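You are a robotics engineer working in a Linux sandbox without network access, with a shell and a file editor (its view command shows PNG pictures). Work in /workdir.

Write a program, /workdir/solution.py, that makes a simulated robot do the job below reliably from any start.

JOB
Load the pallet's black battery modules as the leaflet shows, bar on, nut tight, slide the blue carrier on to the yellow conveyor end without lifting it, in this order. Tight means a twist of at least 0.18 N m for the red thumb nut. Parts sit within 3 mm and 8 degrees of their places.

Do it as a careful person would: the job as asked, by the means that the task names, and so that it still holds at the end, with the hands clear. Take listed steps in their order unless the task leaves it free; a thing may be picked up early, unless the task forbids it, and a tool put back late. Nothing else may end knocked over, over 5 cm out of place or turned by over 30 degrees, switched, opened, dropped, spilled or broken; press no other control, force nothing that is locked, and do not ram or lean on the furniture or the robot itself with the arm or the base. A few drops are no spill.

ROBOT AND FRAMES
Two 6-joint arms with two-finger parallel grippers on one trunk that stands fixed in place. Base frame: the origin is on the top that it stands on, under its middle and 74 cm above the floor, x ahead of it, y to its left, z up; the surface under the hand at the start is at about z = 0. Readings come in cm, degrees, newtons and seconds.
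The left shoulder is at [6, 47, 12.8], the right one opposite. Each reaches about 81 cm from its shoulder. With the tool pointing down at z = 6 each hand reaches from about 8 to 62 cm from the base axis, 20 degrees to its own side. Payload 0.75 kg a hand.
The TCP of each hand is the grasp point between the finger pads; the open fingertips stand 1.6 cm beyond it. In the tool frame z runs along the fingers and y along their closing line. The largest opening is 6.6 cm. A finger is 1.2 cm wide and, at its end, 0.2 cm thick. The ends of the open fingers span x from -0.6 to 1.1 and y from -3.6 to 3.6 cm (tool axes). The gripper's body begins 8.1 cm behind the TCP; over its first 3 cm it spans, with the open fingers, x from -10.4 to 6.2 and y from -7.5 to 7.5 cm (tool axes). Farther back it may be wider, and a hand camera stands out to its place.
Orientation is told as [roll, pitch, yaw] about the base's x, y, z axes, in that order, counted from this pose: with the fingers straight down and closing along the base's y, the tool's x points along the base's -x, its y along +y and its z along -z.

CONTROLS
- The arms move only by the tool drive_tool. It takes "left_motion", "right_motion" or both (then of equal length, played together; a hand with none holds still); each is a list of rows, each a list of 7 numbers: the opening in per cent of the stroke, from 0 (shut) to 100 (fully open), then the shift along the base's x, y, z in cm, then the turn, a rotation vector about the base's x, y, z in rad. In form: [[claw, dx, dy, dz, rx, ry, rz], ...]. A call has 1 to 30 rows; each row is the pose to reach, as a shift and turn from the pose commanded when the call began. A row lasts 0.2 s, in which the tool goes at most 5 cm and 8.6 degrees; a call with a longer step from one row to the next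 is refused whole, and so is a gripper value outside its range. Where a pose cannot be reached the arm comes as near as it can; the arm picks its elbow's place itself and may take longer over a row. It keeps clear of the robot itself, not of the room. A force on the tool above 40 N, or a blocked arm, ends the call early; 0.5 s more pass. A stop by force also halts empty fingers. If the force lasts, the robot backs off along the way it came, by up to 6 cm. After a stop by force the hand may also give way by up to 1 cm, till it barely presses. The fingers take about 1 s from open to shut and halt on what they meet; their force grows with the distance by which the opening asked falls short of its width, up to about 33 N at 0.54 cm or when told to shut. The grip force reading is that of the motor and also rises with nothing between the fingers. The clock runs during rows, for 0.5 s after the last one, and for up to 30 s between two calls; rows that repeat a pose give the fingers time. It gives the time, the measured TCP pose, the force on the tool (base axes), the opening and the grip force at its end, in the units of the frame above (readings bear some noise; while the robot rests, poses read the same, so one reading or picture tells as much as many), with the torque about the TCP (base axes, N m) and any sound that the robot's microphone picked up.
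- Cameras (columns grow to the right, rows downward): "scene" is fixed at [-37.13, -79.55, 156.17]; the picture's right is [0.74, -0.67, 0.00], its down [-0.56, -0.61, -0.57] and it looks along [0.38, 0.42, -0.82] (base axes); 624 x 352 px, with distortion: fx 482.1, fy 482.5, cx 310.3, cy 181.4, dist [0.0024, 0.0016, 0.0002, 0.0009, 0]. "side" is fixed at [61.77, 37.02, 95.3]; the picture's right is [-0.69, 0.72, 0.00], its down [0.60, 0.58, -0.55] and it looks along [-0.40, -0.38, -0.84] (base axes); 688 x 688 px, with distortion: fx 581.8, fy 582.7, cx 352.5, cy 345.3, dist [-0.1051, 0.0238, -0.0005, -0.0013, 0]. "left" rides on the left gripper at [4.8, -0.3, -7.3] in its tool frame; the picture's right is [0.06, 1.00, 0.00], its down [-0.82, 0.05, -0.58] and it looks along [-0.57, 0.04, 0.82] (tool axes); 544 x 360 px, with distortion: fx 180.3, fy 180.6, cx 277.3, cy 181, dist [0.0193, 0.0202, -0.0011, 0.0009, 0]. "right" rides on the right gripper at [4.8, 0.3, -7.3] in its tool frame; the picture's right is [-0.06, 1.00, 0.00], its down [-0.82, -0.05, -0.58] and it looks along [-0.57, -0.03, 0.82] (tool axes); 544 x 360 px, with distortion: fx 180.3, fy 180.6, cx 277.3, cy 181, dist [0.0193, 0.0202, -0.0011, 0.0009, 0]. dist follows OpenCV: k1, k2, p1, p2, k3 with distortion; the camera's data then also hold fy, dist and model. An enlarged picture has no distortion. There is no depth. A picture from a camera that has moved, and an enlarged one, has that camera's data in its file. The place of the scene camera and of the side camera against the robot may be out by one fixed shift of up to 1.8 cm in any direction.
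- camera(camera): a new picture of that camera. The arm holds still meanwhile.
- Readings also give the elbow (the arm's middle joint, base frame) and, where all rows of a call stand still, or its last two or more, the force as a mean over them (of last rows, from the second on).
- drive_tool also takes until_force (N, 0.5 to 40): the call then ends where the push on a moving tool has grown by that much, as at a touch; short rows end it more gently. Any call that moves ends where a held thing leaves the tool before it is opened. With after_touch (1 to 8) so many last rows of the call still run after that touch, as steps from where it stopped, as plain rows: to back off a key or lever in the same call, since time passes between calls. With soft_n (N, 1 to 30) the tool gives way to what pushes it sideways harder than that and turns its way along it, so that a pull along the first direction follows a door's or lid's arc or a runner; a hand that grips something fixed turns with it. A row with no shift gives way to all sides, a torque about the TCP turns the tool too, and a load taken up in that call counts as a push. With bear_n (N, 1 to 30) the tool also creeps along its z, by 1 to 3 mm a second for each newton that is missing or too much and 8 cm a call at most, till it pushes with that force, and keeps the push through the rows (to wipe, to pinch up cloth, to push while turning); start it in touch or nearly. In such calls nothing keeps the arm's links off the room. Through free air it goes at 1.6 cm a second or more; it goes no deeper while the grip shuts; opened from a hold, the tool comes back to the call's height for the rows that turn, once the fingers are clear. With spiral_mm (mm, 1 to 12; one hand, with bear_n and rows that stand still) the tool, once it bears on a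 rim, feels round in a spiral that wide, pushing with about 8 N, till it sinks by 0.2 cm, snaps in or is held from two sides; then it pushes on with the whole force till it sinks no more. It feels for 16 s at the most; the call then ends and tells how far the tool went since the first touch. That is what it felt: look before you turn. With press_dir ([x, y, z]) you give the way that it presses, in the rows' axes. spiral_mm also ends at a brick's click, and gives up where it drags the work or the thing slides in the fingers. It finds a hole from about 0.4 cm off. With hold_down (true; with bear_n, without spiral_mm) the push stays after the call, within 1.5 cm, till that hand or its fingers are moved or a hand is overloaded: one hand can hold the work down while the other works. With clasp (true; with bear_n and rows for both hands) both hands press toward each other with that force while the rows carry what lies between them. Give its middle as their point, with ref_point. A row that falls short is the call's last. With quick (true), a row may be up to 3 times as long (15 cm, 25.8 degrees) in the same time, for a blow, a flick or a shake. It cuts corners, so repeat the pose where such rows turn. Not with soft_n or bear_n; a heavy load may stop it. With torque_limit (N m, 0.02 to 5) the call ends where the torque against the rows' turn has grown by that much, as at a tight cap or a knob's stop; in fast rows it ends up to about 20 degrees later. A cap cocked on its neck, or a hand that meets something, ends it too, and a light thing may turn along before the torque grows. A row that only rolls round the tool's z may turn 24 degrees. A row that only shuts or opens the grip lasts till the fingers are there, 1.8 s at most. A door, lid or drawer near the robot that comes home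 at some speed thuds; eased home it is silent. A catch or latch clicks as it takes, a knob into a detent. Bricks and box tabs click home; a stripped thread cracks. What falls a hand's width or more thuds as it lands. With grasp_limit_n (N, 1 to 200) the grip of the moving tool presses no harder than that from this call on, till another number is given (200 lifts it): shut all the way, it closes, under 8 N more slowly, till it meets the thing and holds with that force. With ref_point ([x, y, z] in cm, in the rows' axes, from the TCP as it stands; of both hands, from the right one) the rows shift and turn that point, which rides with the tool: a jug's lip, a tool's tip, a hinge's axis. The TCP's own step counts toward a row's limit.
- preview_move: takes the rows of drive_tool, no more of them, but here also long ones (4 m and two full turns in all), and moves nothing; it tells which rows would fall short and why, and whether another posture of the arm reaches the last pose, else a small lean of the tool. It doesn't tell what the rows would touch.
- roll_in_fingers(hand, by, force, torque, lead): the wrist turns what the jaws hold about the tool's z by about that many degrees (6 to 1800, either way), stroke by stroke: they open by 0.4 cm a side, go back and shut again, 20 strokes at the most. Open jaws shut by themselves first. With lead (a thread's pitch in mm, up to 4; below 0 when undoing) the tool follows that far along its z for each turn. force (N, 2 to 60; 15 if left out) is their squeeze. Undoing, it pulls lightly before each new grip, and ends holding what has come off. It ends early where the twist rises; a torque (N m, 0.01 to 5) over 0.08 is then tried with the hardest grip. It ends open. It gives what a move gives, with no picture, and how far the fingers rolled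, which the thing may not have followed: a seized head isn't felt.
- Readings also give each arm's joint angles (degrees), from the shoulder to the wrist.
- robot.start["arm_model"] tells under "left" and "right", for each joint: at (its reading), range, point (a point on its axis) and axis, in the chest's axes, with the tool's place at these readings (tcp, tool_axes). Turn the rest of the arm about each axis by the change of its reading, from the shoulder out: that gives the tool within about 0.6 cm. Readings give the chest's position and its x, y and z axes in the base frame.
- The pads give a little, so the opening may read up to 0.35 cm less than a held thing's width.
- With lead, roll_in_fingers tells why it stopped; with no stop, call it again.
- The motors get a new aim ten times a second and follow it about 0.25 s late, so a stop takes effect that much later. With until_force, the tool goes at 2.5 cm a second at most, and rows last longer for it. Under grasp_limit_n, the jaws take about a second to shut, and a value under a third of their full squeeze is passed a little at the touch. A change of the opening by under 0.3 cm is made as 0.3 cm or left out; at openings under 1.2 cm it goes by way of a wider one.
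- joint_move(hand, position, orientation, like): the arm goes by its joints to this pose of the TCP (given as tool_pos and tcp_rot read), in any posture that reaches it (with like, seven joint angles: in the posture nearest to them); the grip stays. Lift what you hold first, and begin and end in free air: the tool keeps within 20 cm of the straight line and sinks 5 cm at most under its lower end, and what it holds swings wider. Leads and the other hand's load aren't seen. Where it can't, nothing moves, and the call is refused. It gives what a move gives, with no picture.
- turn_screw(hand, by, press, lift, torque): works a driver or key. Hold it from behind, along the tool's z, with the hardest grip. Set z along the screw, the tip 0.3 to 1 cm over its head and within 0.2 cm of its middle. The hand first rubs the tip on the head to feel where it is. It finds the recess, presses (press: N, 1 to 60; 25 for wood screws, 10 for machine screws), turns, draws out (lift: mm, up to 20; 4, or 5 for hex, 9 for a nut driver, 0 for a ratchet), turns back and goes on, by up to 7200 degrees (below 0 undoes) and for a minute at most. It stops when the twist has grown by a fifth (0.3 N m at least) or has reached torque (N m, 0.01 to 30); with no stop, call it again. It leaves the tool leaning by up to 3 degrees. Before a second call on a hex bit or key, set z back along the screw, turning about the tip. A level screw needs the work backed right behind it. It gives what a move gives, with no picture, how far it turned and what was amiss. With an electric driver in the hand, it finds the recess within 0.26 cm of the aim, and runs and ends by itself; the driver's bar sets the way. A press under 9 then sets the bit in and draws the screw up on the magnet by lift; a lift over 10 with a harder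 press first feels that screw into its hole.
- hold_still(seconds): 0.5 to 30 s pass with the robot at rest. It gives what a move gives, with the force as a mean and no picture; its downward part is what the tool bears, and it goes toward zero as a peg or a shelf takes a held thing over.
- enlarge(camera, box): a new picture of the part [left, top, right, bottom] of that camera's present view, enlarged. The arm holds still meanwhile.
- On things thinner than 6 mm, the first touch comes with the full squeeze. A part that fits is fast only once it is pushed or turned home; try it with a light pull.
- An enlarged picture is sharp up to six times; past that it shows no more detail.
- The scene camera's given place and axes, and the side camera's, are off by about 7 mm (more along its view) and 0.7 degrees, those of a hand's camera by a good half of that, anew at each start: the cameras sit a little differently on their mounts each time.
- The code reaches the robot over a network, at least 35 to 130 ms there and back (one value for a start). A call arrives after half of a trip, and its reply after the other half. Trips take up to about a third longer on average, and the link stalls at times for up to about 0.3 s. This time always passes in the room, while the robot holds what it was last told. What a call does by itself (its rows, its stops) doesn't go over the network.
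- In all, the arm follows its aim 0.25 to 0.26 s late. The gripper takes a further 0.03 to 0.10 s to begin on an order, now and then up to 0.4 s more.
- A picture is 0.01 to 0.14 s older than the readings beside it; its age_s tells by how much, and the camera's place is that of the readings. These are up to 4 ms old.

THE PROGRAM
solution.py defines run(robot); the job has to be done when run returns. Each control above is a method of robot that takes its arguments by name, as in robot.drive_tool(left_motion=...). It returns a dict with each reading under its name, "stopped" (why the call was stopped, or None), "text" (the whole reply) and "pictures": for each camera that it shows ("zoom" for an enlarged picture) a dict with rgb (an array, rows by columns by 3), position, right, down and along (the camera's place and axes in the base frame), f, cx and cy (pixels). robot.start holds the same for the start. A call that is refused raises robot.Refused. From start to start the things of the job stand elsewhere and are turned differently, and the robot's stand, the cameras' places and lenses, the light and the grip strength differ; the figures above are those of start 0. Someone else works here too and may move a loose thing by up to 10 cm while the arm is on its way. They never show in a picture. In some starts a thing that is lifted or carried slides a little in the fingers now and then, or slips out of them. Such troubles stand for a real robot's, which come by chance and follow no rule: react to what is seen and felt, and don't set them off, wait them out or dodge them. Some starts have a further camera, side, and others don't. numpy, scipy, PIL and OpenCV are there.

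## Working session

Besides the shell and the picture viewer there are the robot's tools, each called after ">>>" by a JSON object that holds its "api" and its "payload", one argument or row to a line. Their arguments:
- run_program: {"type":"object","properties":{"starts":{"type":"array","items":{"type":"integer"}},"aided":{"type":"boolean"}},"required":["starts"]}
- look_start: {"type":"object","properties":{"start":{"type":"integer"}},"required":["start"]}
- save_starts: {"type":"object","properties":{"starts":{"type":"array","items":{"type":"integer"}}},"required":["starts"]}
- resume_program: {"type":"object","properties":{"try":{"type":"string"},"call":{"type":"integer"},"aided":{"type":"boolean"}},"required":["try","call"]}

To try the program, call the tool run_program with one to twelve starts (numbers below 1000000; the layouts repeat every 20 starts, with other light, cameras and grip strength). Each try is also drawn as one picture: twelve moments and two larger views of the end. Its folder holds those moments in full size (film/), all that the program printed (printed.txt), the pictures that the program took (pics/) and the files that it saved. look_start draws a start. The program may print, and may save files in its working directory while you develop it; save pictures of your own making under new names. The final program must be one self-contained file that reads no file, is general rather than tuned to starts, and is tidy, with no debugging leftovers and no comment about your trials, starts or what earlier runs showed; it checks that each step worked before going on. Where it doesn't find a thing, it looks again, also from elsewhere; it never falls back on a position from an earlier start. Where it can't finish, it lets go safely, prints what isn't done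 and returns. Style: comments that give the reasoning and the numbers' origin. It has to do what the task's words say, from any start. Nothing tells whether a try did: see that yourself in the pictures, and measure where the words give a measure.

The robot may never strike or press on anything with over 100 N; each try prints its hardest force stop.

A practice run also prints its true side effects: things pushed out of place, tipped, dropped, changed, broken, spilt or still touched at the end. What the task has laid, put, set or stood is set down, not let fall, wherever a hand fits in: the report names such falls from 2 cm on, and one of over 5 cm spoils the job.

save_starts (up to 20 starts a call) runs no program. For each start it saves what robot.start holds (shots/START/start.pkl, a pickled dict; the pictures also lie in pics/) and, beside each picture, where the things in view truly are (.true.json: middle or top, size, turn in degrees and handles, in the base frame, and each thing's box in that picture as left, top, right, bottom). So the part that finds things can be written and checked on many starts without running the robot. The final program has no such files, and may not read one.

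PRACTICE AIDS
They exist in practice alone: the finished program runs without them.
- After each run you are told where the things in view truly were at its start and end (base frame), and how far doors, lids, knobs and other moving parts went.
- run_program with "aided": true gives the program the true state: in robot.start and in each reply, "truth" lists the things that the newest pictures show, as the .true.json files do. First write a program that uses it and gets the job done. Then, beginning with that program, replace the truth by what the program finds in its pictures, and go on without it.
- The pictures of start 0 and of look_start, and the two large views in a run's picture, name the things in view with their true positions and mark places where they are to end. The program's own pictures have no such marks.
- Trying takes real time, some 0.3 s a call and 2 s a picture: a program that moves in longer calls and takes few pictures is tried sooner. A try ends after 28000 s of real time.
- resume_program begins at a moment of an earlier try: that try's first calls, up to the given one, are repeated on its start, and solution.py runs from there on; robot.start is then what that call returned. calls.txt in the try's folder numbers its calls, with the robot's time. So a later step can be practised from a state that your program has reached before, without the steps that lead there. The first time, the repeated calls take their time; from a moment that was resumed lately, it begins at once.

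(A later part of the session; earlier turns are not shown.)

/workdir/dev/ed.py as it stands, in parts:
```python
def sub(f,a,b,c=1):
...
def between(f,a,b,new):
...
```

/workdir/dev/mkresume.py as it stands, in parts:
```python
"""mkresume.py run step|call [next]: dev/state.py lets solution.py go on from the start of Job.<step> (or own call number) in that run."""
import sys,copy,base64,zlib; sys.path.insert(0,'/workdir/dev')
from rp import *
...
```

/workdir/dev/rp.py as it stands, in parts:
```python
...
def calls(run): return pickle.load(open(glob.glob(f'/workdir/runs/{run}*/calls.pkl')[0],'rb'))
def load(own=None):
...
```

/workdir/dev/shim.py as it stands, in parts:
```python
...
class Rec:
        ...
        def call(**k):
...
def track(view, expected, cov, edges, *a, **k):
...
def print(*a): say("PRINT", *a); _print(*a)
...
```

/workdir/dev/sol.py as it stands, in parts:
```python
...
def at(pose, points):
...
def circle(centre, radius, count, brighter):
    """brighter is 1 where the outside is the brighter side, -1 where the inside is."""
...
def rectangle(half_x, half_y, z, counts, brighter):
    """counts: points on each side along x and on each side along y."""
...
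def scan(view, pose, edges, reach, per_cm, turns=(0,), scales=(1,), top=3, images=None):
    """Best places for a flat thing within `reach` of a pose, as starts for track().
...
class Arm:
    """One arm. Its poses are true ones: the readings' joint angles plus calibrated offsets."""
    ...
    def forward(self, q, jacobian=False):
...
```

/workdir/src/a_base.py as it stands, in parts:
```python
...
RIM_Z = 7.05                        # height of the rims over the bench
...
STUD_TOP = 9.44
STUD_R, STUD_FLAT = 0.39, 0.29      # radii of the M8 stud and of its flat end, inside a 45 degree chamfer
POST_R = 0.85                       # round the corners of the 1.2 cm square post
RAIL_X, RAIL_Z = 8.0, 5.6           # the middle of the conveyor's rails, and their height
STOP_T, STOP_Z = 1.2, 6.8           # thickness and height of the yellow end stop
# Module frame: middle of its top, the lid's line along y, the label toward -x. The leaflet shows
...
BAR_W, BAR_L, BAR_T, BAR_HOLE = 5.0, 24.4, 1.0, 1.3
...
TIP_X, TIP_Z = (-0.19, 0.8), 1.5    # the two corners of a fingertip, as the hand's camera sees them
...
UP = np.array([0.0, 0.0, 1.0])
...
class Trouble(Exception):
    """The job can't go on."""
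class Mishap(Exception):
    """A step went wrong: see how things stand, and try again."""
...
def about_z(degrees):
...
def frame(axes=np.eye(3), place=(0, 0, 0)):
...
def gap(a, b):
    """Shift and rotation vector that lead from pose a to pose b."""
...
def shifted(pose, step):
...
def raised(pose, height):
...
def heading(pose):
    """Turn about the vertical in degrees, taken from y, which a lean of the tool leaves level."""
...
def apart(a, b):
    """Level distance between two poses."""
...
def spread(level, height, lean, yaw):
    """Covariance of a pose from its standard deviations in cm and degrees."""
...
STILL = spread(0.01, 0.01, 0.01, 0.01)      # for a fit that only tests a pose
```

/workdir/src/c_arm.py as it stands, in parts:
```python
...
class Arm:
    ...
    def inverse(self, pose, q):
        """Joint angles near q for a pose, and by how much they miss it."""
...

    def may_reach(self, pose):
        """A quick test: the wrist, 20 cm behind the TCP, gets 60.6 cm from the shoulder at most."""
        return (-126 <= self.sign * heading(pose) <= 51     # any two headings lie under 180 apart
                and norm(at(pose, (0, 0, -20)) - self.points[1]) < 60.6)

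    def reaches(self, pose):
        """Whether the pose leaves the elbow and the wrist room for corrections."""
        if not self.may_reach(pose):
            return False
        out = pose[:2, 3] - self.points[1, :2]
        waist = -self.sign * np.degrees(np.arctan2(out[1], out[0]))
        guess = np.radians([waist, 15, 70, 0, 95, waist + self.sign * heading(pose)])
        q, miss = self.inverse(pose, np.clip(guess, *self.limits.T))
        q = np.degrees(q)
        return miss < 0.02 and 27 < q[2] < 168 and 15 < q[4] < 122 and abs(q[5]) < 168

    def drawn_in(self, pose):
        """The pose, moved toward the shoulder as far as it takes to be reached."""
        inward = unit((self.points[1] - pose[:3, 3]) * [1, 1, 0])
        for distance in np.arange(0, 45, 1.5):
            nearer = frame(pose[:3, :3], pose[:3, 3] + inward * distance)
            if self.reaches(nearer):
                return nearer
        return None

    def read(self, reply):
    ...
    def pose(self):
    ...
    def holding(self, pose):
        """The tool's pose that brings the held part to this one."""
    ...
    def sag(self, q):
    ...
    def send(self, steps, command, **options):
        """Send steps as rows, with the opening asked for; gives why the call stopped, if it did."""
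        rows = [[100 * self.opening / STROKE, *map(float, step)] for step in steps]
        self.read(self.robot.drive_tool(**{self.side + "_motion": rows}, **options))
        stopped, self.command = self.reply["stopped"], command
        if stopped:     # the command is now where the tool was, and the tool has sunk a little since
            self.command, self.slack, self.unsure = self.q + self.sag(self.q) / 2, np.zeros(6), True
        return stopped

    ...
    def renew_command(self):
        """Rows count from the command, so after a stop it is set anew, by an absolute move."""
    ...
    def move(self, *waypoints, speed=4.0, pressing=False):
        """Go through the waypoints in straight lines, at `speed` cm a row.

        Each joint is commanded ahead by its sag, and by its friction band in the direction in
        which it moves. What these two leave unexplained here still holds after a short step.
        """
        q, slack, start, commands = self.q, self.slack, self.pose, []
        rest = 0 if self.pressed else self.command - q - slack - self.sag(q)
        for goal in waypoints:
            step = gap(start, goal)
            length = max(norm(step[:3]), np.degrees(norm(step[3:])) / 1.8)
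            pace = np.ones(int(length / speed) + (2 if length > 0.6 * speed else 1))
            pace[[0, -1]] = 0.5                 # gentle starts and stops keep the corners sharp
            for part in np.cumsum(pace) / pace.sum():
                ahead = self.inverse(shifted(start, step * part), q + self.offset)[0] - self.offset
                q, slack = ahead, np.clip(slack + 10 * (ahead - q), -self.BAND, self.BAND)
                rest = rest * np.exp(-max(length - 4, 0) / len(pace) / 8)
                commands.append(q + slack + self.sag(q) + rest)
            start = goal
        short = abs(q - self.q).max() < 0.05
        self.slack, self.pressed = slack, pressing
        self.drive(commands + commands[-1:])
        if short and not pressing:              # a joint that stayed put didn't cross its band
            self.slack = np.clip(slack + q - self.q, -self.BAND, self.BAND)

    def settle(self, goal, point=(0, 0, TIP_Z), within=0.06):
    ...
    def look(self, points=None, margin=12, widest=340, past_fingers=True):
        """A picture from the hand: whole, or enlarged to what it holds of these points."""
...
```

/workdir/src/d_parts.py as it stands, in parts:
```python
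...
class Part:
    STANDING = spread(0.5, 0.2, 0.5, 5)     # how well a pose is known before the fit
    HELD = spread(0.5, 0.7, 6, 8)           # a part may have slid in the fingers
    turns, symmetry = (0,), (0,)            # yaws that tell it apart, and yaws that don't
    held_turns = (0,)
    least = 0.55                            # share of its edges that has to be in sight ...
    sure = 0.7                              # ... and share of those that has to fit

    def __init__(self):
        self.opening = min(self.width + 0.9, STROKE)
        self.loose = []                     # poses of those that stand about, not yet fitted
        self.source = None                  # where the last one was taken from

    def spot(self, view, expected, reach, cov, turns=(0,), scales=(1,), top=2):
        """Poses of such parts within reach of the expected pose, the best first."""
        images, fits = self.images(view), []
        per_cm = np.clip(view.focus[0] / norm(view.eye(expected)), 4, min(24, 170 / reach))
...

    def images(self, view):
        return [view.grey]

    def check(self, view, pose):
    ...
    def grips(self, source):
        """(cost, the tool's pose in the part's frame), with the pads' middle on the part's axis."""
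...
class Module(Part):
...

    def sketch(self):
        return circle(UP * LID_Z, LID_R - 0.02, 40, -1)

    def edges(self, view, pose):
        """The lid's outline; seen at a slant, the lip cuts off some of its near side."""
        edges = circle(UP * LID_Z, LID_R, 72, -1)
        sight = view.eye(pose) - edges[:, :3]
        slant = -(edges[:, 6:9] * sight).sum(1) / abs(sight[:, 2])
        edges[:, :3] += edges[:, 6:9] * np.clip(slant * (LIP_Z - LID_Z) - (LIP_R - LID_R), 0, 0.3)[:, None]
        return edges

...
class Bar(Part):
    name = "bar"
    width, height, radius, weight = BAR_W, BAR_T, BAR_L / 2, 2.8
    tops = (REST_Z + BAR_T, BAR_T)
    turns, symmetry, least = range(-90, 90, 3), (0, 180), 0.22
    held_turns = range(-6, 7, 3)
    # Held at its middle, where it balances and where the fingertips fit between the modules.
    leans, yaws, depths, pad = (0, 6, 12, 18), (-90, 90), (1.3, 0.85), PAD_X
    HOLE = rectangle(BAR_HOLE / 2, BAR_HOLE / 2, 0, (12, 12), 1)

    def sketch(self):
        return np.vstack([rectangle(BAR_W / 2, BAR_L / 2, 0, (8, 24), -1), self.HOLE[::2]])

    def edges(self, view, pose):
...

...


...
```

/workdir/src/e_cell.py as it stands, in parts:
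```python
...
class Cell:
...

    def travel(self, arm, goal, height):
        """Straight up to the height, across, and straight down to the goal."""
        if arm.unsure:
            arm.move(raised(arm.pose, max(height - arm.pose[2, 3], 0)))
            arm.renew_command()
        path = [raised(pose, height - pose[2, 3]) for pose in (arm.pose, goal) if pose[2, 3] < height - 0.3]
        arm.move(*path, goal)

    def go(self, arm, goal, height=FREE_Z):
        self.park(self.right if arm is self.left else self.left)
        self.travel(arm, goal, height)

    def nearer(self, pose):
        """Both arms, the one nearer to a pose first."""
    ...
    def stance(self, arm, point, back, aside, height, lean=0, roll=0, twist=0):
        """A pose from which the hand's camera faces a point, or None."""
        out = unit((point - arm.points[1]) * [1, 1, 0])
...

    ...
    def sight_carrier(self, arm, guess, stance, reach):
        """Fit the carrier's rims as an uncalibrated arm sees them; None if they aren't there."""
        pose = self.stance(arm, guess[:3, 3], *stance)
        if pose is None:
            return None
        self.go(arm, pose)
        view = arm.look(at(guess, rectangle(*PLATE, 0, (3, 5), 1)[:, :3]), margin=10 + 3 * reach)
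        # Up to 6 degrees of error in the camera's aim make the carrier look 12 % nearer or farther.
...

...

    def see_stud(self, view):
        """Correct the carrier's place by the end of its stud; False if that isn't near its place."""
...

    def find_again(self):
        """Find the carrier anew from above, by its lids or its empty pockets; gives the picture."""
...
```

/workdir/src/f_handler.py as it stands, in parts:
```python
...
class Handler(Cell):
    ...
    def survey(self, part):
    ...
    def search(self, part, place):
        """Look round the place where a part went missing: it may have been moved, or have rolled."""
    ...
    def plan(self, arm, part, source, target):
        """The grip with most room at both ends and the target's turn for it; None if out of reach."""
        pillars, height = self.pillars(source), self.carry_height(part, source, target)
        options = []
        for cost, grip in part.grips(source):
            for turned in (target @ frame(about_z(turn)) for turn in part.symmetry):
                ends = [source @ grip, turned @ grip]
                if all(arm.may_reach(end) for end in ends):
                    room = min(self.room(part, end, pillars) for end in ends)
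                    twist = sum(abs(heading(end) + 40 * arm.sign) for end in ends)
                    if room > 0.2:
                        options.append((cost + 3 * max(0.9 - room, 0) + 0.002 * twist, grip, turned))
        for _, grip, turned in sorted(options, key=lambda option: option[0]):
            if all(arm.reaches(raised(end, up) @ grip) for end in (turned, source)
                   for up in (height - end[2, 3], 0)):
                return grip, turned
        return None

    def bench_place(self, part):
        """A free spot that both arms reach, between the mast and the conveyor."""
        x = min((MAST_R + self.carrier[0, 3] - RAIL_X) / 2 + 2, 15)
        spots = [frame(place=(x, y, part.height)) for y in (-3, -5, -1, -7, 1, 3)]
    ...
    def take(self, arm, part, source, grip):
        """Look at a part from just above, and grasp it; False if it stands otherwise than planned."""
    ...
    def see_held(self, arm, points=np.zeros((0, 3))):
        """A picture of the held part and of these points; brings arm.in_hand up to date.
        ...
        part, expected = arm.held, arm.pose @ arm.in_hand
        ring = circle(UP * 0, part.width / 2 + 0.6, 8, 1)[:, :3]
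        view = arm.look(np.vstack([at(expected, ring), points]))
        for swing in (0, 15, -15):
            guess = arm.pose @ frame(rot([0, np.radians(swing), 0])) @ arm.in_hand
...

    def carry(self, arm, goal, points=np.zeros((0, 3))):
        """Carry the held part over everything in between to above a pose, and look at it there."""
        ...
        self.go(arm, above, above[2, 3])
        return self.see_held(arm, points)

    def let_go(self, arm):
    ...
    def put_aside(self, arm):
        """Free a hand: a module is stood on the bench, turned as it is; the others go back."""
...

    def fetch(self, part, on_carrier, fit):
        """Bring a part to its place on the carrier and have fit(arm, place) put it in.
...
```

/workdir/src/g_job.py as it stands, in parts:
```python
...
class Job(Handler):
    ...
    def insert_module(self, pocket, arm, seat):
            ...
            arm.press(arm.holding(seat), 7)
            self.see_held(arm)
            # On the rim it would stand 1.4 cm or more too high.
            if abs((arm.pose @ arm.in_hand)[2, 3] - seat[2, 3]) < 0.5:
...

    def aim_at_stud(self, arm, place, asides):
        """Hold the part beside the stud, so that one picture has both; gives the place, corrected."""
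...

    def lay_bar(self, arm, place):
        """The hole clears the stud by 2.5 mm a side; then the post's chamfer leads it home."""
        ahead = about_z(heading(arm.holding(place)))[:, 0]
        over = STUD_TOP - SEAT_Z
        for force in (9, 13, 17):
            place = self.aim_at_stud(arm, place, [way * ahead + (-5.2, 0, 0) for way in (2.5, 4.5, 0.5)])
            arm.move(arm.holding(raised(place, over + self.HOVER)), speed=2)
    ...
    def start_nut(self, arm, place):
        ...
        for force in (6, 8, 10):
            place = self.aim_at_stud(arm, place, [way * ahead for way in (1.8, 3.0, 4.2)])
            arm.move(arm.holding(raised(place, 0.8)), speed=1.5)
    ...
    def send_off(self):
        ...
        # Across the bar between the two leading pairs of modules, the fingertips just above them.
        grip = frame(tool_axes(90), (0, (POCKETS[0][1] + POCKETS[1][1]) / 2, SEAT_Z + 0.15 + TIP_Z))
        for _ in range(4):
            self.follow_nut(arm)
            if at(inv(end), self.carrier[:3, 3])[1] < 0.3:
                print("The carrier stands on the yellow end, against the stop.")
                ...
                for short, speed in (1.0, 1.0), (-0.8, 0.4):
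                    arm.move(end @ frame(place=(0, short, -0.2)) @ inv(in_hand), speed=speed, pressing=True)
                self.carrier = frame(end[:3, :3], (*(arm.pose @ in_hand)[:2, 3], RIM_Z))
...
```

View /workdir/v/a.png

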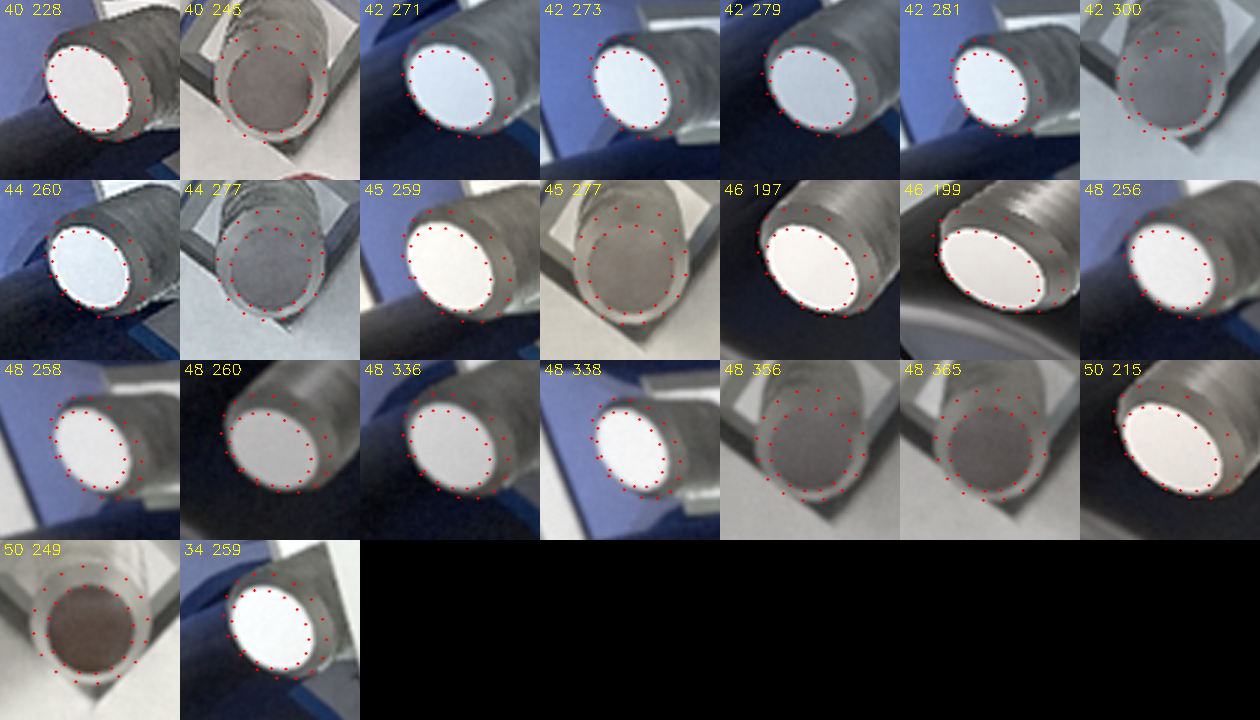

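```bash
cd /workdir && for s in 40 42 44 45 48 50; do grep -E "find_end|follow_nut" runs/014_start$s/log.txt | head -3 | cut -c1-150; grep -B1 -E "grip r 6.6" runs/014_start$s/log.txt | grep move | head -1| cut -c1-150; done; python3 - <<'EOF'
import sys; sys.path.insert(0,'dev')
from rp import *
for f in glob.glob('runs/01[34]*/calls.pkl'):
    s,C=pickle.load(open(f,'rb'))
    n=[i for i,(name,k,r) in enumerate(C) if isinstance(r,dict) and 'out of reach' in r['text']]
    if n: print(f,n[:6],len(n))
m=load()
class R: start=s
a=m.Arm(R,'right')
for e in (11,14,18,22,27,35):
    q=np.radians([40,30,e,0,90,0]); print(e,np.linalg.norm(m.at(a.forward(q),(0,0,-20))-a.points[1]))
print(a.points, a.tool)
EOF
```

```text
[324] find_end  [ 27.24 -44.1    7.05] h-0.4 t0.0
[326] follow_nut 72/1.00 72/1.00 33/0.46 21/0.29 [ 27.4  -11.85   7.05] h-0.4 t0.0| err [ 0.1  -0.15 -0.05] trueyaw 0 tilt 0
[336] follow_nut 72/1.00 72/1.00 24/0.33 [ 27.21 -43.84   7.05] h-0.4 t0.0| err [-0.19 -0.24 -0.05] trueyaw 0 tilt 0
[332] move r t=536 to [ 27.13 -51.45  15.36] h89.5 t0.0 err [0.03 1.04 0.05] 1.9deg F[-12.3  15.1   6.6] w4.96
[395] find_end  [ 32.67 -49.32   7.05] h-0.7 t0.0
[397] follow_nut 72/1.00 72/1.00 11/0.29 [ 32.97 -15.92   7.05] h-0.7 t0.0| err [ 0.67 -0.32 -0.05] trueyaw 0 tilt 0
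[407] follow_nut 72/1.00 72/1.00 18/0.25 [ 32.77 -49.03   7.05] h-0.7 t0.0| err [ 0.17 -0.43 -0.05] trueyaw 0 tilt 0
[403] move r t=678 to [ 32.6  -56.71  15.47] h89.3 t0.2 err [0.07 1.04 0.12] 1.2deg F[-9.  14.7  8.4] w4.95
[364] find_end  [ 32.22 -48.75   7.05] h0.2 t0.0
[366] follow_nut 72/1.00 72/1.00 37/0.51 31/0.43 [ 31.96 -15.3    7.05] h0.2 t0.0| err [-0.34 -0.   -0.05] trueyaw 0 tilt 0
[376] follow_nut 72/1.00 72/1.00 20/0.28 [ 32.38 -48.52   7.05] h0.2 t0.0| err [-0.22  0.08 -0.05] trueyaw 0 tilt 0
[372] move r t=612 to [ 32.28 -56.1   15.47] h90.0 t0.4 err [0.11 0.95 0.14] 1.2deg F[-9.3 14.4  9. ] w4.93
[356] find_end  [ 31.87 -49.35   7.05] h-0.5 t0.0
[358] follow_nut 72/1.00 72/1.00 33/0.46 26/0.36 [ 32.19 -18.16   7.05] h-0.5 t0.0| err [-0.31 -0.56 -0.05] trueyaw -1 tilt 0
[368] follow_nut 72/1.00 72/1.00 19/0.31 [ 31.85 -49.22   7.05] h-0.5 t0.0| err [-0.65 -0.62 -0.05] trueyaw 0 tilt 0
[364] move r t=612 to [ 31.76 -56.71  15.44] h89.9 t0.2 err [0.06 0.87 0.  ] 1.0deg F[-10.4  13.2   5.3] w4.92
[456] find_end  [ 31.94 -49.08   7.05] h-0.4 t0.0
[458] follow_nut 72/1.00 72/1.00 21/0.29 [ 31.98 -15.78   7.05] h-0.4 t0.0| err [-0.32 -0.28 -0.05] trueyaw 0 tilt 0
[468] follow_nut 72/1.00 72/1.00 21/0.29 [ 31.81 -48.87   7.05] h-0.4 t0.0| err [-0.79 -0.27 -0.05] trueyaw 0 tilt 0
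[464] move r t=786 to [ 31.92 -56.42  15.43] h89.6 t0.2 err [-0.09  0.98  0.14] 1.5deg F[-14.6  16.    6.8] w4.94
[345] find_end  [ 31.93 -29.01   7.05] h-0.2 t0.0
[347] follow_nut 72/1.00 72/1.00 14/0.78 10/0.56 [31.77  3.06  7.05] h-0.2 t0.0| err [-0.63 -0.04 -0.05] trueyaw 0 tilt 0
[357] follow_nut 72/1.00 72/1.00 12/0.27 [ 31.66 -28.63   7.05] h-0.2 t0.0| err [-0.94 -0.03 -0.05] trueyaw 0 tilt 0
[353] move r t=569 to [ 31.85 -36.19  15.34] h89.8 t0.1 err [-0.3   1.03  0.34] 2.5deg F[ 1.2 16.4  8.1] w4.96
runs/014_start57/calls.pkl [108, 116, 124, 163, 165, 166] 48
11 60.58065460329997
14 60.56367848497154
18 60.476489155381586
22 60.31562580234008
27 60.011249709601174
35 59.28698626444666
[[  5.99 -47.02   8.  ]
 [  5.99 -47.02  12.8 ]
 [ 13.46 -33.87  39.39]
 [ 22.91 -17.26  45.28]
 [ 27.63  -8.95  48.23]
 [ 27.56  -9.07  37.75]] [[-1.   -0.   -0.01 27.51]
 [-0.    1.   -0.01 -9.17]
 [ 0.01 -0.01 -1.   28.25]
 [ 0.    0.    0.    1.  ]]
```

```bash
cd /workdir && for r in 013_start20 014_start45 014_start50 014_start57; do grep -n -B2 -A3 "left the tool" runs/$r/log.txt | grep -v "PRINT" | cut -c1-150; done; python3 - <<'EOF'
import sys; sys.path.insert(0,'dev')
from rp import *
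for f in glob.glob('runs/01[34]*/calls.pkl'):
    s,C=pickle.load(open(f,'rb'))
    for i,(name,k,r) in enumerate(C):
        if isinstance(r,dict) and 'left the tool' in str(r['stopped']):
            side='left' if 'left_motion' in k else 'right'
            print(f[5:17],i+1,r['stopped'][:30],C[i-1][2][side+'_tool_pos'],r[side+'_tool_pos'],'thud' in r['text'],np.array(k[side+'_motion'])[:8,1:4].round(1).tolist())
EOF
grep -h "see_held module" runs/01[34]*/log.txt | grep -o "d\[[^]]*\] \[[^]]*\]" | tr -d 'd[]' | awk '{if ($3>0.25||$3<-0.25||$1>0.35||$1<-0.35||$5>3||$5<-3||$6>3||$6<-3) print}'
```

```text
66-[ 53] move r t=78 to [14.26 -2.94  7.78] h42.0 t0.0 err [ 0.04  0.04 -0.15] 0.3deg F[1.2 0.8 1.8] w5.49
67-[ 54] grip r 3.7 -> 4.53 f19.2
68:[ 55] STOPPED drive_tool stopped in row 7 (right hand): the held thing left the tool; the commanded pose is now the measured one
69-[ 55]    text: heard: thud
71-[ 56] grip r 5.5 -> 5.49 f0.1
--
166-[134] move l t=197 to [31.01 21.11 11.71] h-92.0 t18.0 err [-0.09  0.11  0.1 ] 0.5deg F[ 3.9 -3.3 -0.2] w5.46
167-[135] grip l 3.7 -> 4.5 f19.3
168:[136] STOPPED drive_tool stopped in row 6 (left hand): the held thing left the tool; the commanded pose is now the measured one
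170-[137] grip l 5.5 -> 5.46 f0.1
171-[138] move l t=203 to [30.82 15.64 19.99] h-88.0 t18.0 err [-0.02 -0.04 -0.08] 0.3deg F[-0.6  0.6 -2.2] w6.57
140-[116] move r t=172 to [17.13 13.08 11.86] h59.0 t18.0 err [ 0.05  0.13 -0.05] 0.4deg F[ 0.8 11.   1.4] w5.47
141-[117] grip r 3.7 -> 4.5 f27.9
142:[118] STOPPED drive_tool stopped in row 6 (right hand): the held thing left the tool; the commanded pose is now the measured one
144-[119] grip r 5.5 -> 5.47 f0.1
145-[120] move r t=178 to [23.23  7.25 19.99] h60.9 t17.8 err [ 0.08  0.09 -0.03] 0.5deg F[-2.4 -8.  -2.8] w5.47
169-[140] move l t=200 to [38.39 42.57 11.83] h-93.0 t6.0 err [0.01 0.17 0.06] 0.2deg F[ 0.5 -0.6  1.9] w5.52
170-[141] grip l 3.7 -> 4.5 f23.5
171:[142] STOPPED drive_tool stopped in row 8 (left hand): the held thing left the tool; the commanded pose is now the measured one
172-[142]    text: heard: thud
174-[143] grip l 5.5 -> 5.49 f0.2
93-[ 74] move l t=110 to [23.6  15.5  11.53] h-74.0 t0.0 err [-0.02 -0.03  0.17] 0.5deg F[ 2.1 -3.7 -0.4] w5.47
94-[ 75] grip l 3.7 -> 4.48 f20.7
95:[ 76] STOPPED drive_tool stopped in row 5 (left hand): the held thing left the tool; the commanded pose is now the measured one
97-[ 77] grip l 5.5 -> 5.47 f0.1
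98-[ 78] move l t=116 to [22.4  12.36 19.99] h-66.7 t0.5 err [ 0.01  0.06 -0.27] 0.2deg F[-0.1 -0.7 -3.1] w6.57
--
184-[138] grip l 3.7 -> 4.48 f20.2
185-[139] move r t=228 to [ 25.   -40.98  27.  ] h-0.0 t0.0 err [-1.08 -0.79  0.19] 2.4deg F[ 2.6 -0.1  2.5] w5.51
186:[140] STOPPED drive_tool stopped in row 5 (left hand): the held thing left the tool; the commanded pose is now the measured one
188-[141] grip l 5.5 -> 5.47 f0.0
189-[142] move l t=233 to [13.2  14.32 22.03] h-97.7 t0.5 err [-0. -0. -0.] 0.0deg F[-0.5  0.4 -0.8] w6.57
014_start50/ 142 stopped in row 8 (left hand):  [38.57, 43.17, 11.73] [36.58, 35.45, 25.73] True [[0.3, 0.0, 3.3], [0.1, 0.1, 6.8], [-0.0, 0.1, 10.4], [-0.2, 0.1, 13.9], [0.2, -0.0, 14.6], [-0.8, -2.0, 15.1], [-1.7, -5.8, 15.1], [-1.9, -9.9, 14.5]]
013_start20/ 55 stopped in row 7 (right hand): [14.0, -2.59, 7.71] [14.12, -2.86, 25.49] True [[0.0, 0.4, 3.8], [-0.1, 0.3, 7.4], [-0.1, 0.1, 11.0], [-0.2, -0.1, 14.6], [-0.1, 0.1, 16.7], [-0.1, 0.1, 18.5], [1.2, -1.6, 19.5], [3.6, -4.0, 19.4]]
013_start20/ 136 stopped in row 6 (left hand):  [30.71, 21.52, 11.87] [30.69, 15.99, 16.31] False [[0.1, -0.1, 1.7], [-0.0, -0.0, 4.0], [-0.1, -0.0, 5.2], [0.3, -2.3, 4.0], [0.4, -6.3, 4.0], [0.5, -10.4, 4.0], [0.5, -14.3, 4.0], [0.6, -18.3, 4.1]]
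014_start45/ 118 stopped in row 6 (right hand): [16.82, 13.74, 12.54] [22.89, 7.91, 16.58] False [[-0.1, 0.2, -0.6], [-0.1, 0.1, 1.5], [-0.1, 0.0, 2.6], [1.4, -1.6, 4.2], [4.1, -4.2, 4.0], [6.9, -6.9, 3.9], [9.6, -9.5, 3.9], [12.3, -12.2, 3.8]]
014_start57/ 76 stopped in row 5 (left hand):  [23.28, 15.03, 11.31] [22.13, 11.91, 16.26] False [[0.1, -0.3, 1.9], [0.1, -0.2, 4.3], [0.1, -0.1, 5.6], [-0.5, -1.6, 4.3], [-1.7, -4.2, 4.2], [-2.9, -6.8, 4.2], [-4.1, -9.5, 4.2], [-5.3, -12.1, 4.3]]
014_start57/ 140 stopped in row 5 (left hand):  [12.94, 13.98, 10.87] [12.77, 13.81, 21.68] False [[0.0, -0.3, 3.3], [-0.0, -0.2, 6.8], [-0.1, -0.0, 10.3], [-0.1, 0.0, 12.1], [0.1, -1.5, 10.9], [0.4, -4.0, 10.8], [0.7, -6.5, 10.8], [1.0, -9.0, 10.8]]
0.11 0.15 0.04  0.3  0.2 -4. 
 0.   -0.01  0.23  0.1  0.2 -4. 
 0.1  -0.06  0.08 -0.5  0.  -6. 
 0.03 -0.18  0.02 -0.1  0.5  6. 
0.   0.04 0.12 -0.2  0.  -5. 
-0.04  0.09  0.03  0.3 -0.2  6. 
 0.12 -0.05  0.28 -0.7  0.1 -0.9
-0.   -0.04 -0.18  0.1  0.3 -4. 
-0.07  0.23  0.52  0.1 -0.4  2. 
-0.11 -0.07 -0.03  0.  -0.1 -7. 
```

```bash
cd /workdir && cat > /tmp/e3.py <<'EOF'
import sys; sys.path.insert(0,'/workdir/dev')
from ed import *
sub('src/a_base.py','STUD_R, STUD_FLAT = 0.39, 0.29 ','STUD_R, STUD_FLAT = 0.4, 0.3   ')
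sub('src/a_base.py','STOP_T, STOP_Z = 1.2, 6.8           # thickness and height of the yellow end stop','STOP_T, STOP_Z = 1.45, 6.8          # the yellow stop: from its back to a carrier that touches it; height')
# ---- arm
between('src/c_arm.py','    def may_reach(','    def reaches(','''    def stretch(self, pose):
        """From the shoulder to the wrist, 20 cm behind the TCP: 60.6 cm with the elbow straight."""
        return norm(at(pose, (0, 0, -20)) - self.points[1])

    def may_reach(self, pose):
        """A quick test. The headings allowed lie under 180 degrees apart, so turns go the right way round."""
        return -126 <= self.sign * heading(pose) <= 51 and self.stretch(pose) < 60.4

''')
sub('src/c_arm.py','''        stopped, self.command = self.reply["stopped"], command
''','''        # A row that is out of reach also ends a call.
        stopped = self.reply["stopped"] or next((key for key in self.reply if "out of reach" in key), None)
        self.command = command
''')
sub('src/c_arm.py','''                ahead = self.inverse(shifted(start, step * part), q + self.offset)[0] - self.offset
''','''                ahead, miss = self.inverse(shifted(start, step * part), q + self.offset)
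                if miss > 0.1:
                    raise Mishap("the arm doesn't reach that far")
                ahead = ahead - self.offset
''')
sub('src/c_arm.py','''        if short and not pressing:              # a joint that stayed put didn't cross its band
            self.slack = np.clip(slack + q - self.q, -self.BAND, self.BAND)
''','''        if pressing:
            return
        if norm(gap(start, self.pose)[:3]) > 1.8:       # in free air it ends within 1 cm
            self.command, self.unsure = self.q + self.sag(self.q) / 2, True
            raise Mishap("the hand was held up on its way")
        if short:                               # a joint that stayed put didn't cross its band
            self.slack = np.clip(slack + q - self.q, -self.BAND, self.BAND)
''')
# ---- cell
between('src/e_cell.py','    def travel(','    def go(','''    def travel(self, arm, goal, height):
        """Straight up to the height, across, and straight down to the goal, as far as the reach allows."""
        def above(pose):
            high = raised(pose, max(height - pose[2, 3], 0))
            return high if arm.stretch(high) < 60.4 else arm.drawn_in(high)

        if arm.unsure:
            arm.move(above(arm.pose), pressing=True)
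            arm.renew_command()
        arm.move(*[above(pose) for pose in (arm.pose, goal) if pose[2, 3] < height - 0.3], goal)

''')
sub('src/c_arm.py','''                return nearer
        return None
''','''                return nearer
        raise Mishap("the arm doesn't reach that far")
''')
sub('src/e_cell.py','''"""A pose from which the hand's camera faces a point, or None."""''','''"""A pose from which the hand's camera faces a point."""''')
sub('src/e_cell.py','''        pose = self.stance(arm, guess[:3, 3], *stance)
        if pose is None:
            return None
        self.go(arm, pose)
''','''        try:
            self.go(arm, self.stance(arm, guess[:3, 3], *stance))
        except Mishap:
            return None
''')
between('src/e_cell.py','    def see_stud(','    def find_again(','''    def see_stud(self, arm):
        """Correct the carrier's place by the end of its stud; False if that isn't near its place."""
        end = raised(self.carrier, STUD_TOP)
        view = arm.look(at(end, circle(UP * 0, 1.5, 8, 1)[:, :3]))
        flat = circle(UP * 0, STUD_FLAT, 48, 1)
        sketch = np.vstack([flat, circle(UP * (STUD_FLAT - STUD_R), STUD_R, 48, 1)])
        images = [view.grey, -view.grey]        # bright steel may glare or look dull
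        for start in scan(view, end, sketch, 0.8, 45, top=2, images=images):
            fit = track(view, start, spread(0.1, 0.03, 0.1, 0.1), flat, widths=(4, 3, 3), images=images)
            if fit.count > 0.72 * len(flat):
                self.carrier = frame(self.carrier[:3, :3], (*fit.pose[:2, 3], RIM_Z))
                return True
        return False

''')
# ---- parts
sub('src/d_parts.py','''    sure = 0.7                              # ... and share of those that has to fit
''','''    sure = 0.7                              # ... and share of those that has to fit
    widest = 340                            # pixels of the hand's picture that are enlarged at most
''')
sub('src/d_parts.py','''    def images(self, view):
        return [view.grey]
''','''    def span(self):
        """Points that a picture of the held part has to take in."""
        return circle(UP * 0, self.radius + 0.6, 8, 1)[:, :3]

    def images(self, view):
        return [view.grey]
''')
sub('src/d_parts.py','''    held_turns = range(-6, 7, 3)
''','''    held_turns = range(-6, 7, 3)
    widest = 480                            # only its far end tells whether it has swung in the fingers
''')
sub('src/d_parts.py','''    def sketch(self):
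        return np.vstack([rectangle(BAR_W / 2, BAR_L / 2, 0, (8, 24), -1), self.HOLE[::2]])

    def edges(self, view, pose):
        return np.vstack([rectangle(BAR_W / 2, BAR_L / 2, 0, (10, 50), -1), self.HOLE])

    def check(self, view, pose):
        """Only the hole tells where along the bar the picture is."""
        return track(view, pose, STILL, self.HOLE, widths=(2.5,)).count > 0.5 * len(self.HOLE)
''','''    def sketch(self):
        return np.vstack([rectangle(BAR_W / 2, BAR_L / 2, 0, (8, 24), -1), self.HOLE[::2]])

    def edges(self, view, pose):
        return np.vstack([rectangle(BAR_W / 2, BAR_L / 2, 0, (16, 50), -1), self.HOLE])

    def check(self, view, pose):
        """Only the hole tells where along the bar the picture is."""
        return track(view, pose, STILL, self.HOLE, widths=(2.5,)).count > 0.5 * len(self.HOLE)
''')
# ---- handler
sub('src/f_handler.py','''        ring = circle(UP * 0, part.width / 2 + 0.6, 8, 1)[:, :3]
        view = arm.look(np.vstack([at(expected, ring), points]))
''','''        view = arm.look(np.vstack([at(expected, part.span()), points]), widest=part.widest)
''')
sub('src/f_handler.py','def carry(self, arm, goal, points=np.zeros((0, 3))):','def carry(self, arm, goal):')
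sub('src/f_handler.py','        return self.see_held(arm, points)\n','        self.see_held(arm)\n')
between('src/f_handler.py','        options = []\n        for cost, grip','    def bench_place(','''        options = []
        for cost, grip in part.grips(source):
            for turned in (target @ frame(about_z(turn)) for turn in part.symmetry):
                ends = [source @ grip, turned @ grip]
                highs = [raised(end, height - pose[2, 3]) for end, pose in zip(ends, (source, turned))]
                if all(arm.may_reach(pose) for pose in ends + highs):
                    room = min(self.room(part, end, pillars) for end in ends)
                    twist = sum(abs(heading(end) + 40 * arm.sign) for end in ends)
                    strain = max(max(map(arm.stretch, highs)) - 58, 0)      # leave reach for corrections
                    if room > 0.2:
                        options.append((cost + 3 * max(0.9 - room, 0) + 0.002 * twist + 0.4 * strain,
                                        grip, turned, ends + highs))
        for _, grip, turned, poses in sorted(options, key=lambda option: option[0]):
            if all(map(arm.reaches, poses)):
                return grip, turned
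        return None

''')
between('src/f_handler.py','    def fetch(',None,'''    def recover(self, arm, part):
        """After a mishap, free the hand and see how things stand."""
        if arm.held:
            self.put_aside(arm)
            self.find_again()
        else:
            arm.grip(part.opening)
            self.search(part, arm.pose)

    def fetch(self, part, on_carrier, fit):
        """Bring a part to its place on the carrier and have fit(arm, place) put it in.

        One arm takes it all the way if it can; else it changes hands on the bench.
        """
        arm, troubled = self.left, False
        for _ in range(12):
            try:
                if troubled:
                    self.recover(arm, part)
                    troubled = False
                if not part.loose:
                    self.survey(part)
                target, bench = self.carrier @ frame(place=on_carrier), self.bench_place(part)
                source = min(part.loose, key=lambda pose: (pose[2, 3] > part.height + 2, apart(pose, target)))
                near, far = self.nearer(target)
                for arm, goal in (near, target), (far, target), (far, bench), (near, bench):
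                    if plan := self.plan(arm, part, source, goal):
                        break
                else:
                    raise Trouble(f"a {part.name} stands where no hand can take it")
                if self.take(arm, part, source, plan[0]):
                    (fit if goal is target else self.set_down)(arm, plan[1])
                    if goal is target:
                        return
            except Mishap as mishap:
                print(f"The {part.name}: {mishap}.")
                troubled = True
        raise Trouble(f"the {part.name} couldn't be brought to its place")


''')
# ---- job
between('src/g_job.py','    def aim_at_stud(','    def lay_bar(','''    def aim_at_stud(self, arm, place, aside, aheads):
        """Hold the part so far beside and ahead of the stud that it is seen; gives the place, corrected."""
        on_carrier = inv(self.carrier) @ place
        forward = about_z(heading(arm.holding(place)))[:, 0]
        for ahead in aheads:
            self.carry(arm, frame(place=ahead * forward + (aside, 0, 0)) @ place)
            if self.see_stud(arm):
                return self.carrier @ on_carrier
        raise Mishap("the stud isn't where it was")

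''')
sub('src/g_job.py','''        ahead = about_z(heading(arm.holding(place)))[:, 0]
''','',0)
sub('src/g_job.py','place, [way * ahead + (-5.2, 0, 0) for way in (2.5, 4.5, 0.5)])','place, -5.2, (0.5, -0.7, 2.0))')
sub('src/g_job.py','place, [way * ahead for way in (1.8, 3.0, 4.2)])','place, 0, (1.8, 3.0, 4.2))')
sub('src/g_job.py','SEAT_Z + 0.15 + TIP_Z','SEAT_Z + 0.25 + TIP_Z')
sub('src/g_job.py','(0, short, -0.2)','(0, short, -0.1)')
sub('src/g_job.py','[1] < 0.3:','[1] < 0.4:')
EOF
python3 /tmp/e3.py && ./build.sh dev/shim.py && python3 dev/mkresume.py 014_start46 fit_bar && ./build.sh dev/shim.py dev/state.py
```

```text
Calibrated on 10 pictures, with a misfit of 0.9 sigma.
resume at call 184
```

>>> {"api": "resume_program", "payload": {
  "try": "014_start46",
  "call": 184,
  "aided": true
}}

```text
start 46: the program ran to its end; ended at 491 s after 151 calls; force stops 0; side effects: none; picture: runs/015_start46/film.png
truly, at the start (base frame, cm): compact battery module middle [37.7, 46.6, 8.3], turned -110.0 degrees; compact battery module middle [37.4, 39.8, 8.3], turned -62.0 degrees; compact battery module middle [36.7, 33.1, 8.3], turned -129.0 degrees; compact battery module middle [36.2, 26.3, 8.3], turned -97.0 degrees; compact battery module middle [28.7, 47.1, 8.3], turned -79.0 degrees; compact battery module middle [28.2, 40.3, 8.3], turned -89.0 degrees; compact battery module middle [28.0, 33.6, 8.3], turned -111.0 degrees; compact battery module middle [27.6, 26.7, 8.3], turned -121.0 degrees; hold-down bar middle [48.6, -13.5, 5.5], turned -99.0 degrees; red thumb nut middle [46.1, -29.8, 5.7], turned -99.0 degrees; blue carrier middle [32.5, 4.8, 10.4], turned -90.0 degrees; shallow cardboard tray middle [32.6, 36.7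, 5.0], turned -93.0 degrees; quarter pallet middle [32.6, 36.7, 1.8], turned -93.0 degrees; conveyor roller middle [32.5, -39.6, 3.0], turned to 0.0 degrees (shut 0.0, open 360.0); conveyor roller middle [32.5, -34.5, 3.0], turned to 0.0 degrees (shut 0.0, open 360.0); conveyor roller middle [32.5, -29.5, 3.0], turned to 0.0 degrees (shut 0.0, open 360.0)
truly, at the end (base frame, cm): compact battery module middle [28.4, -18.7, 9.7], turned -90.0 degrees; compact battery module middle [28.3, -31.8, 9.7], turned -90.0 degrees; compact battery module middle [36.3, -25.3, 9.7], turned -90.0 degrees; compact battery module middle [36.3, -38.5, 9.7], turned -90.0 degrees; compact battery module middle [28.3, -25.2, 9.7], turned -90.0 degrees; compact battery module middle [28.3, -38.4, 9.7], turned -90.0 degrees; compact battery module middle [36.3, -18.7, 9.7], turned -90.0 degrees; compact battery module middle [36.4, -31.9, 9.7], turned -90.0 degrees; hold-down bar middle [32.3, -28.6, 14.5], turned -90.0 degrees; red thumb nut middle [32.4, -28.6, 15.7], turned -134.0 degrees; blue carrier middle [32.4, -28.6, 10.4], turned -90.0 degrees; shallow cardboard tray middle [32.6, 36.7, 5.0], turned -93.0 degrees; conveyor roller middle [32.5, -39.6, 3.0], turned to 98.1 degrees (shut 0.0, open 360.0); conveyor roller middle [32.5, -34.5, 3.0], turned to 328.6 degrees (shut 0.0, open 360.0); quarter pallet middle [32.6, 36.7, 1.8], turned -93.0 degrees; conveyor roller middle [32.5, -29.5, 3.0], turned to 560.6 degrees (shut 0.0, open 360.0)
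truly, parts that move: conveyor roller turns from 0 (shut) to 360 (open) degrees: 0 at the start, 0 to 98.2 on the way, 98.1 at the end; conveyor roller turns from 0 (shut) to 360 (open) degrees: 0 at the start, 0 to 328.6 on the way, 328.6 at the end; conveyor roller turns from 0 (shut) to 360 (open) degrees: 0 at the start, 0 to 560.6 on the way, 560.6 at the end; conveyor roller turns from 0 (shut) to 360 (open) degrees: 0 at the start, 0 to 791.3 on the way, 791.3 at the end; conveyor roller turns from 0 (shut) to 360 (open) degrees: 0 at the start, 0 to 1023.2 on the way, 1023.1 at the end; conveyor roller turns from 0 (shut) to 360 (open) degrees: 0 at the start, -2.3 to 0 on the way, -2.3 at the end; conveyor roller turns from 0 (shut) to 360 (open) degrees: 0 at the start, 0 to 0 on the way, 0 at the end
The nut is down on the bar, and tight with 0.28 N m.
The carrier stands on the yellow end, against the stop.
```

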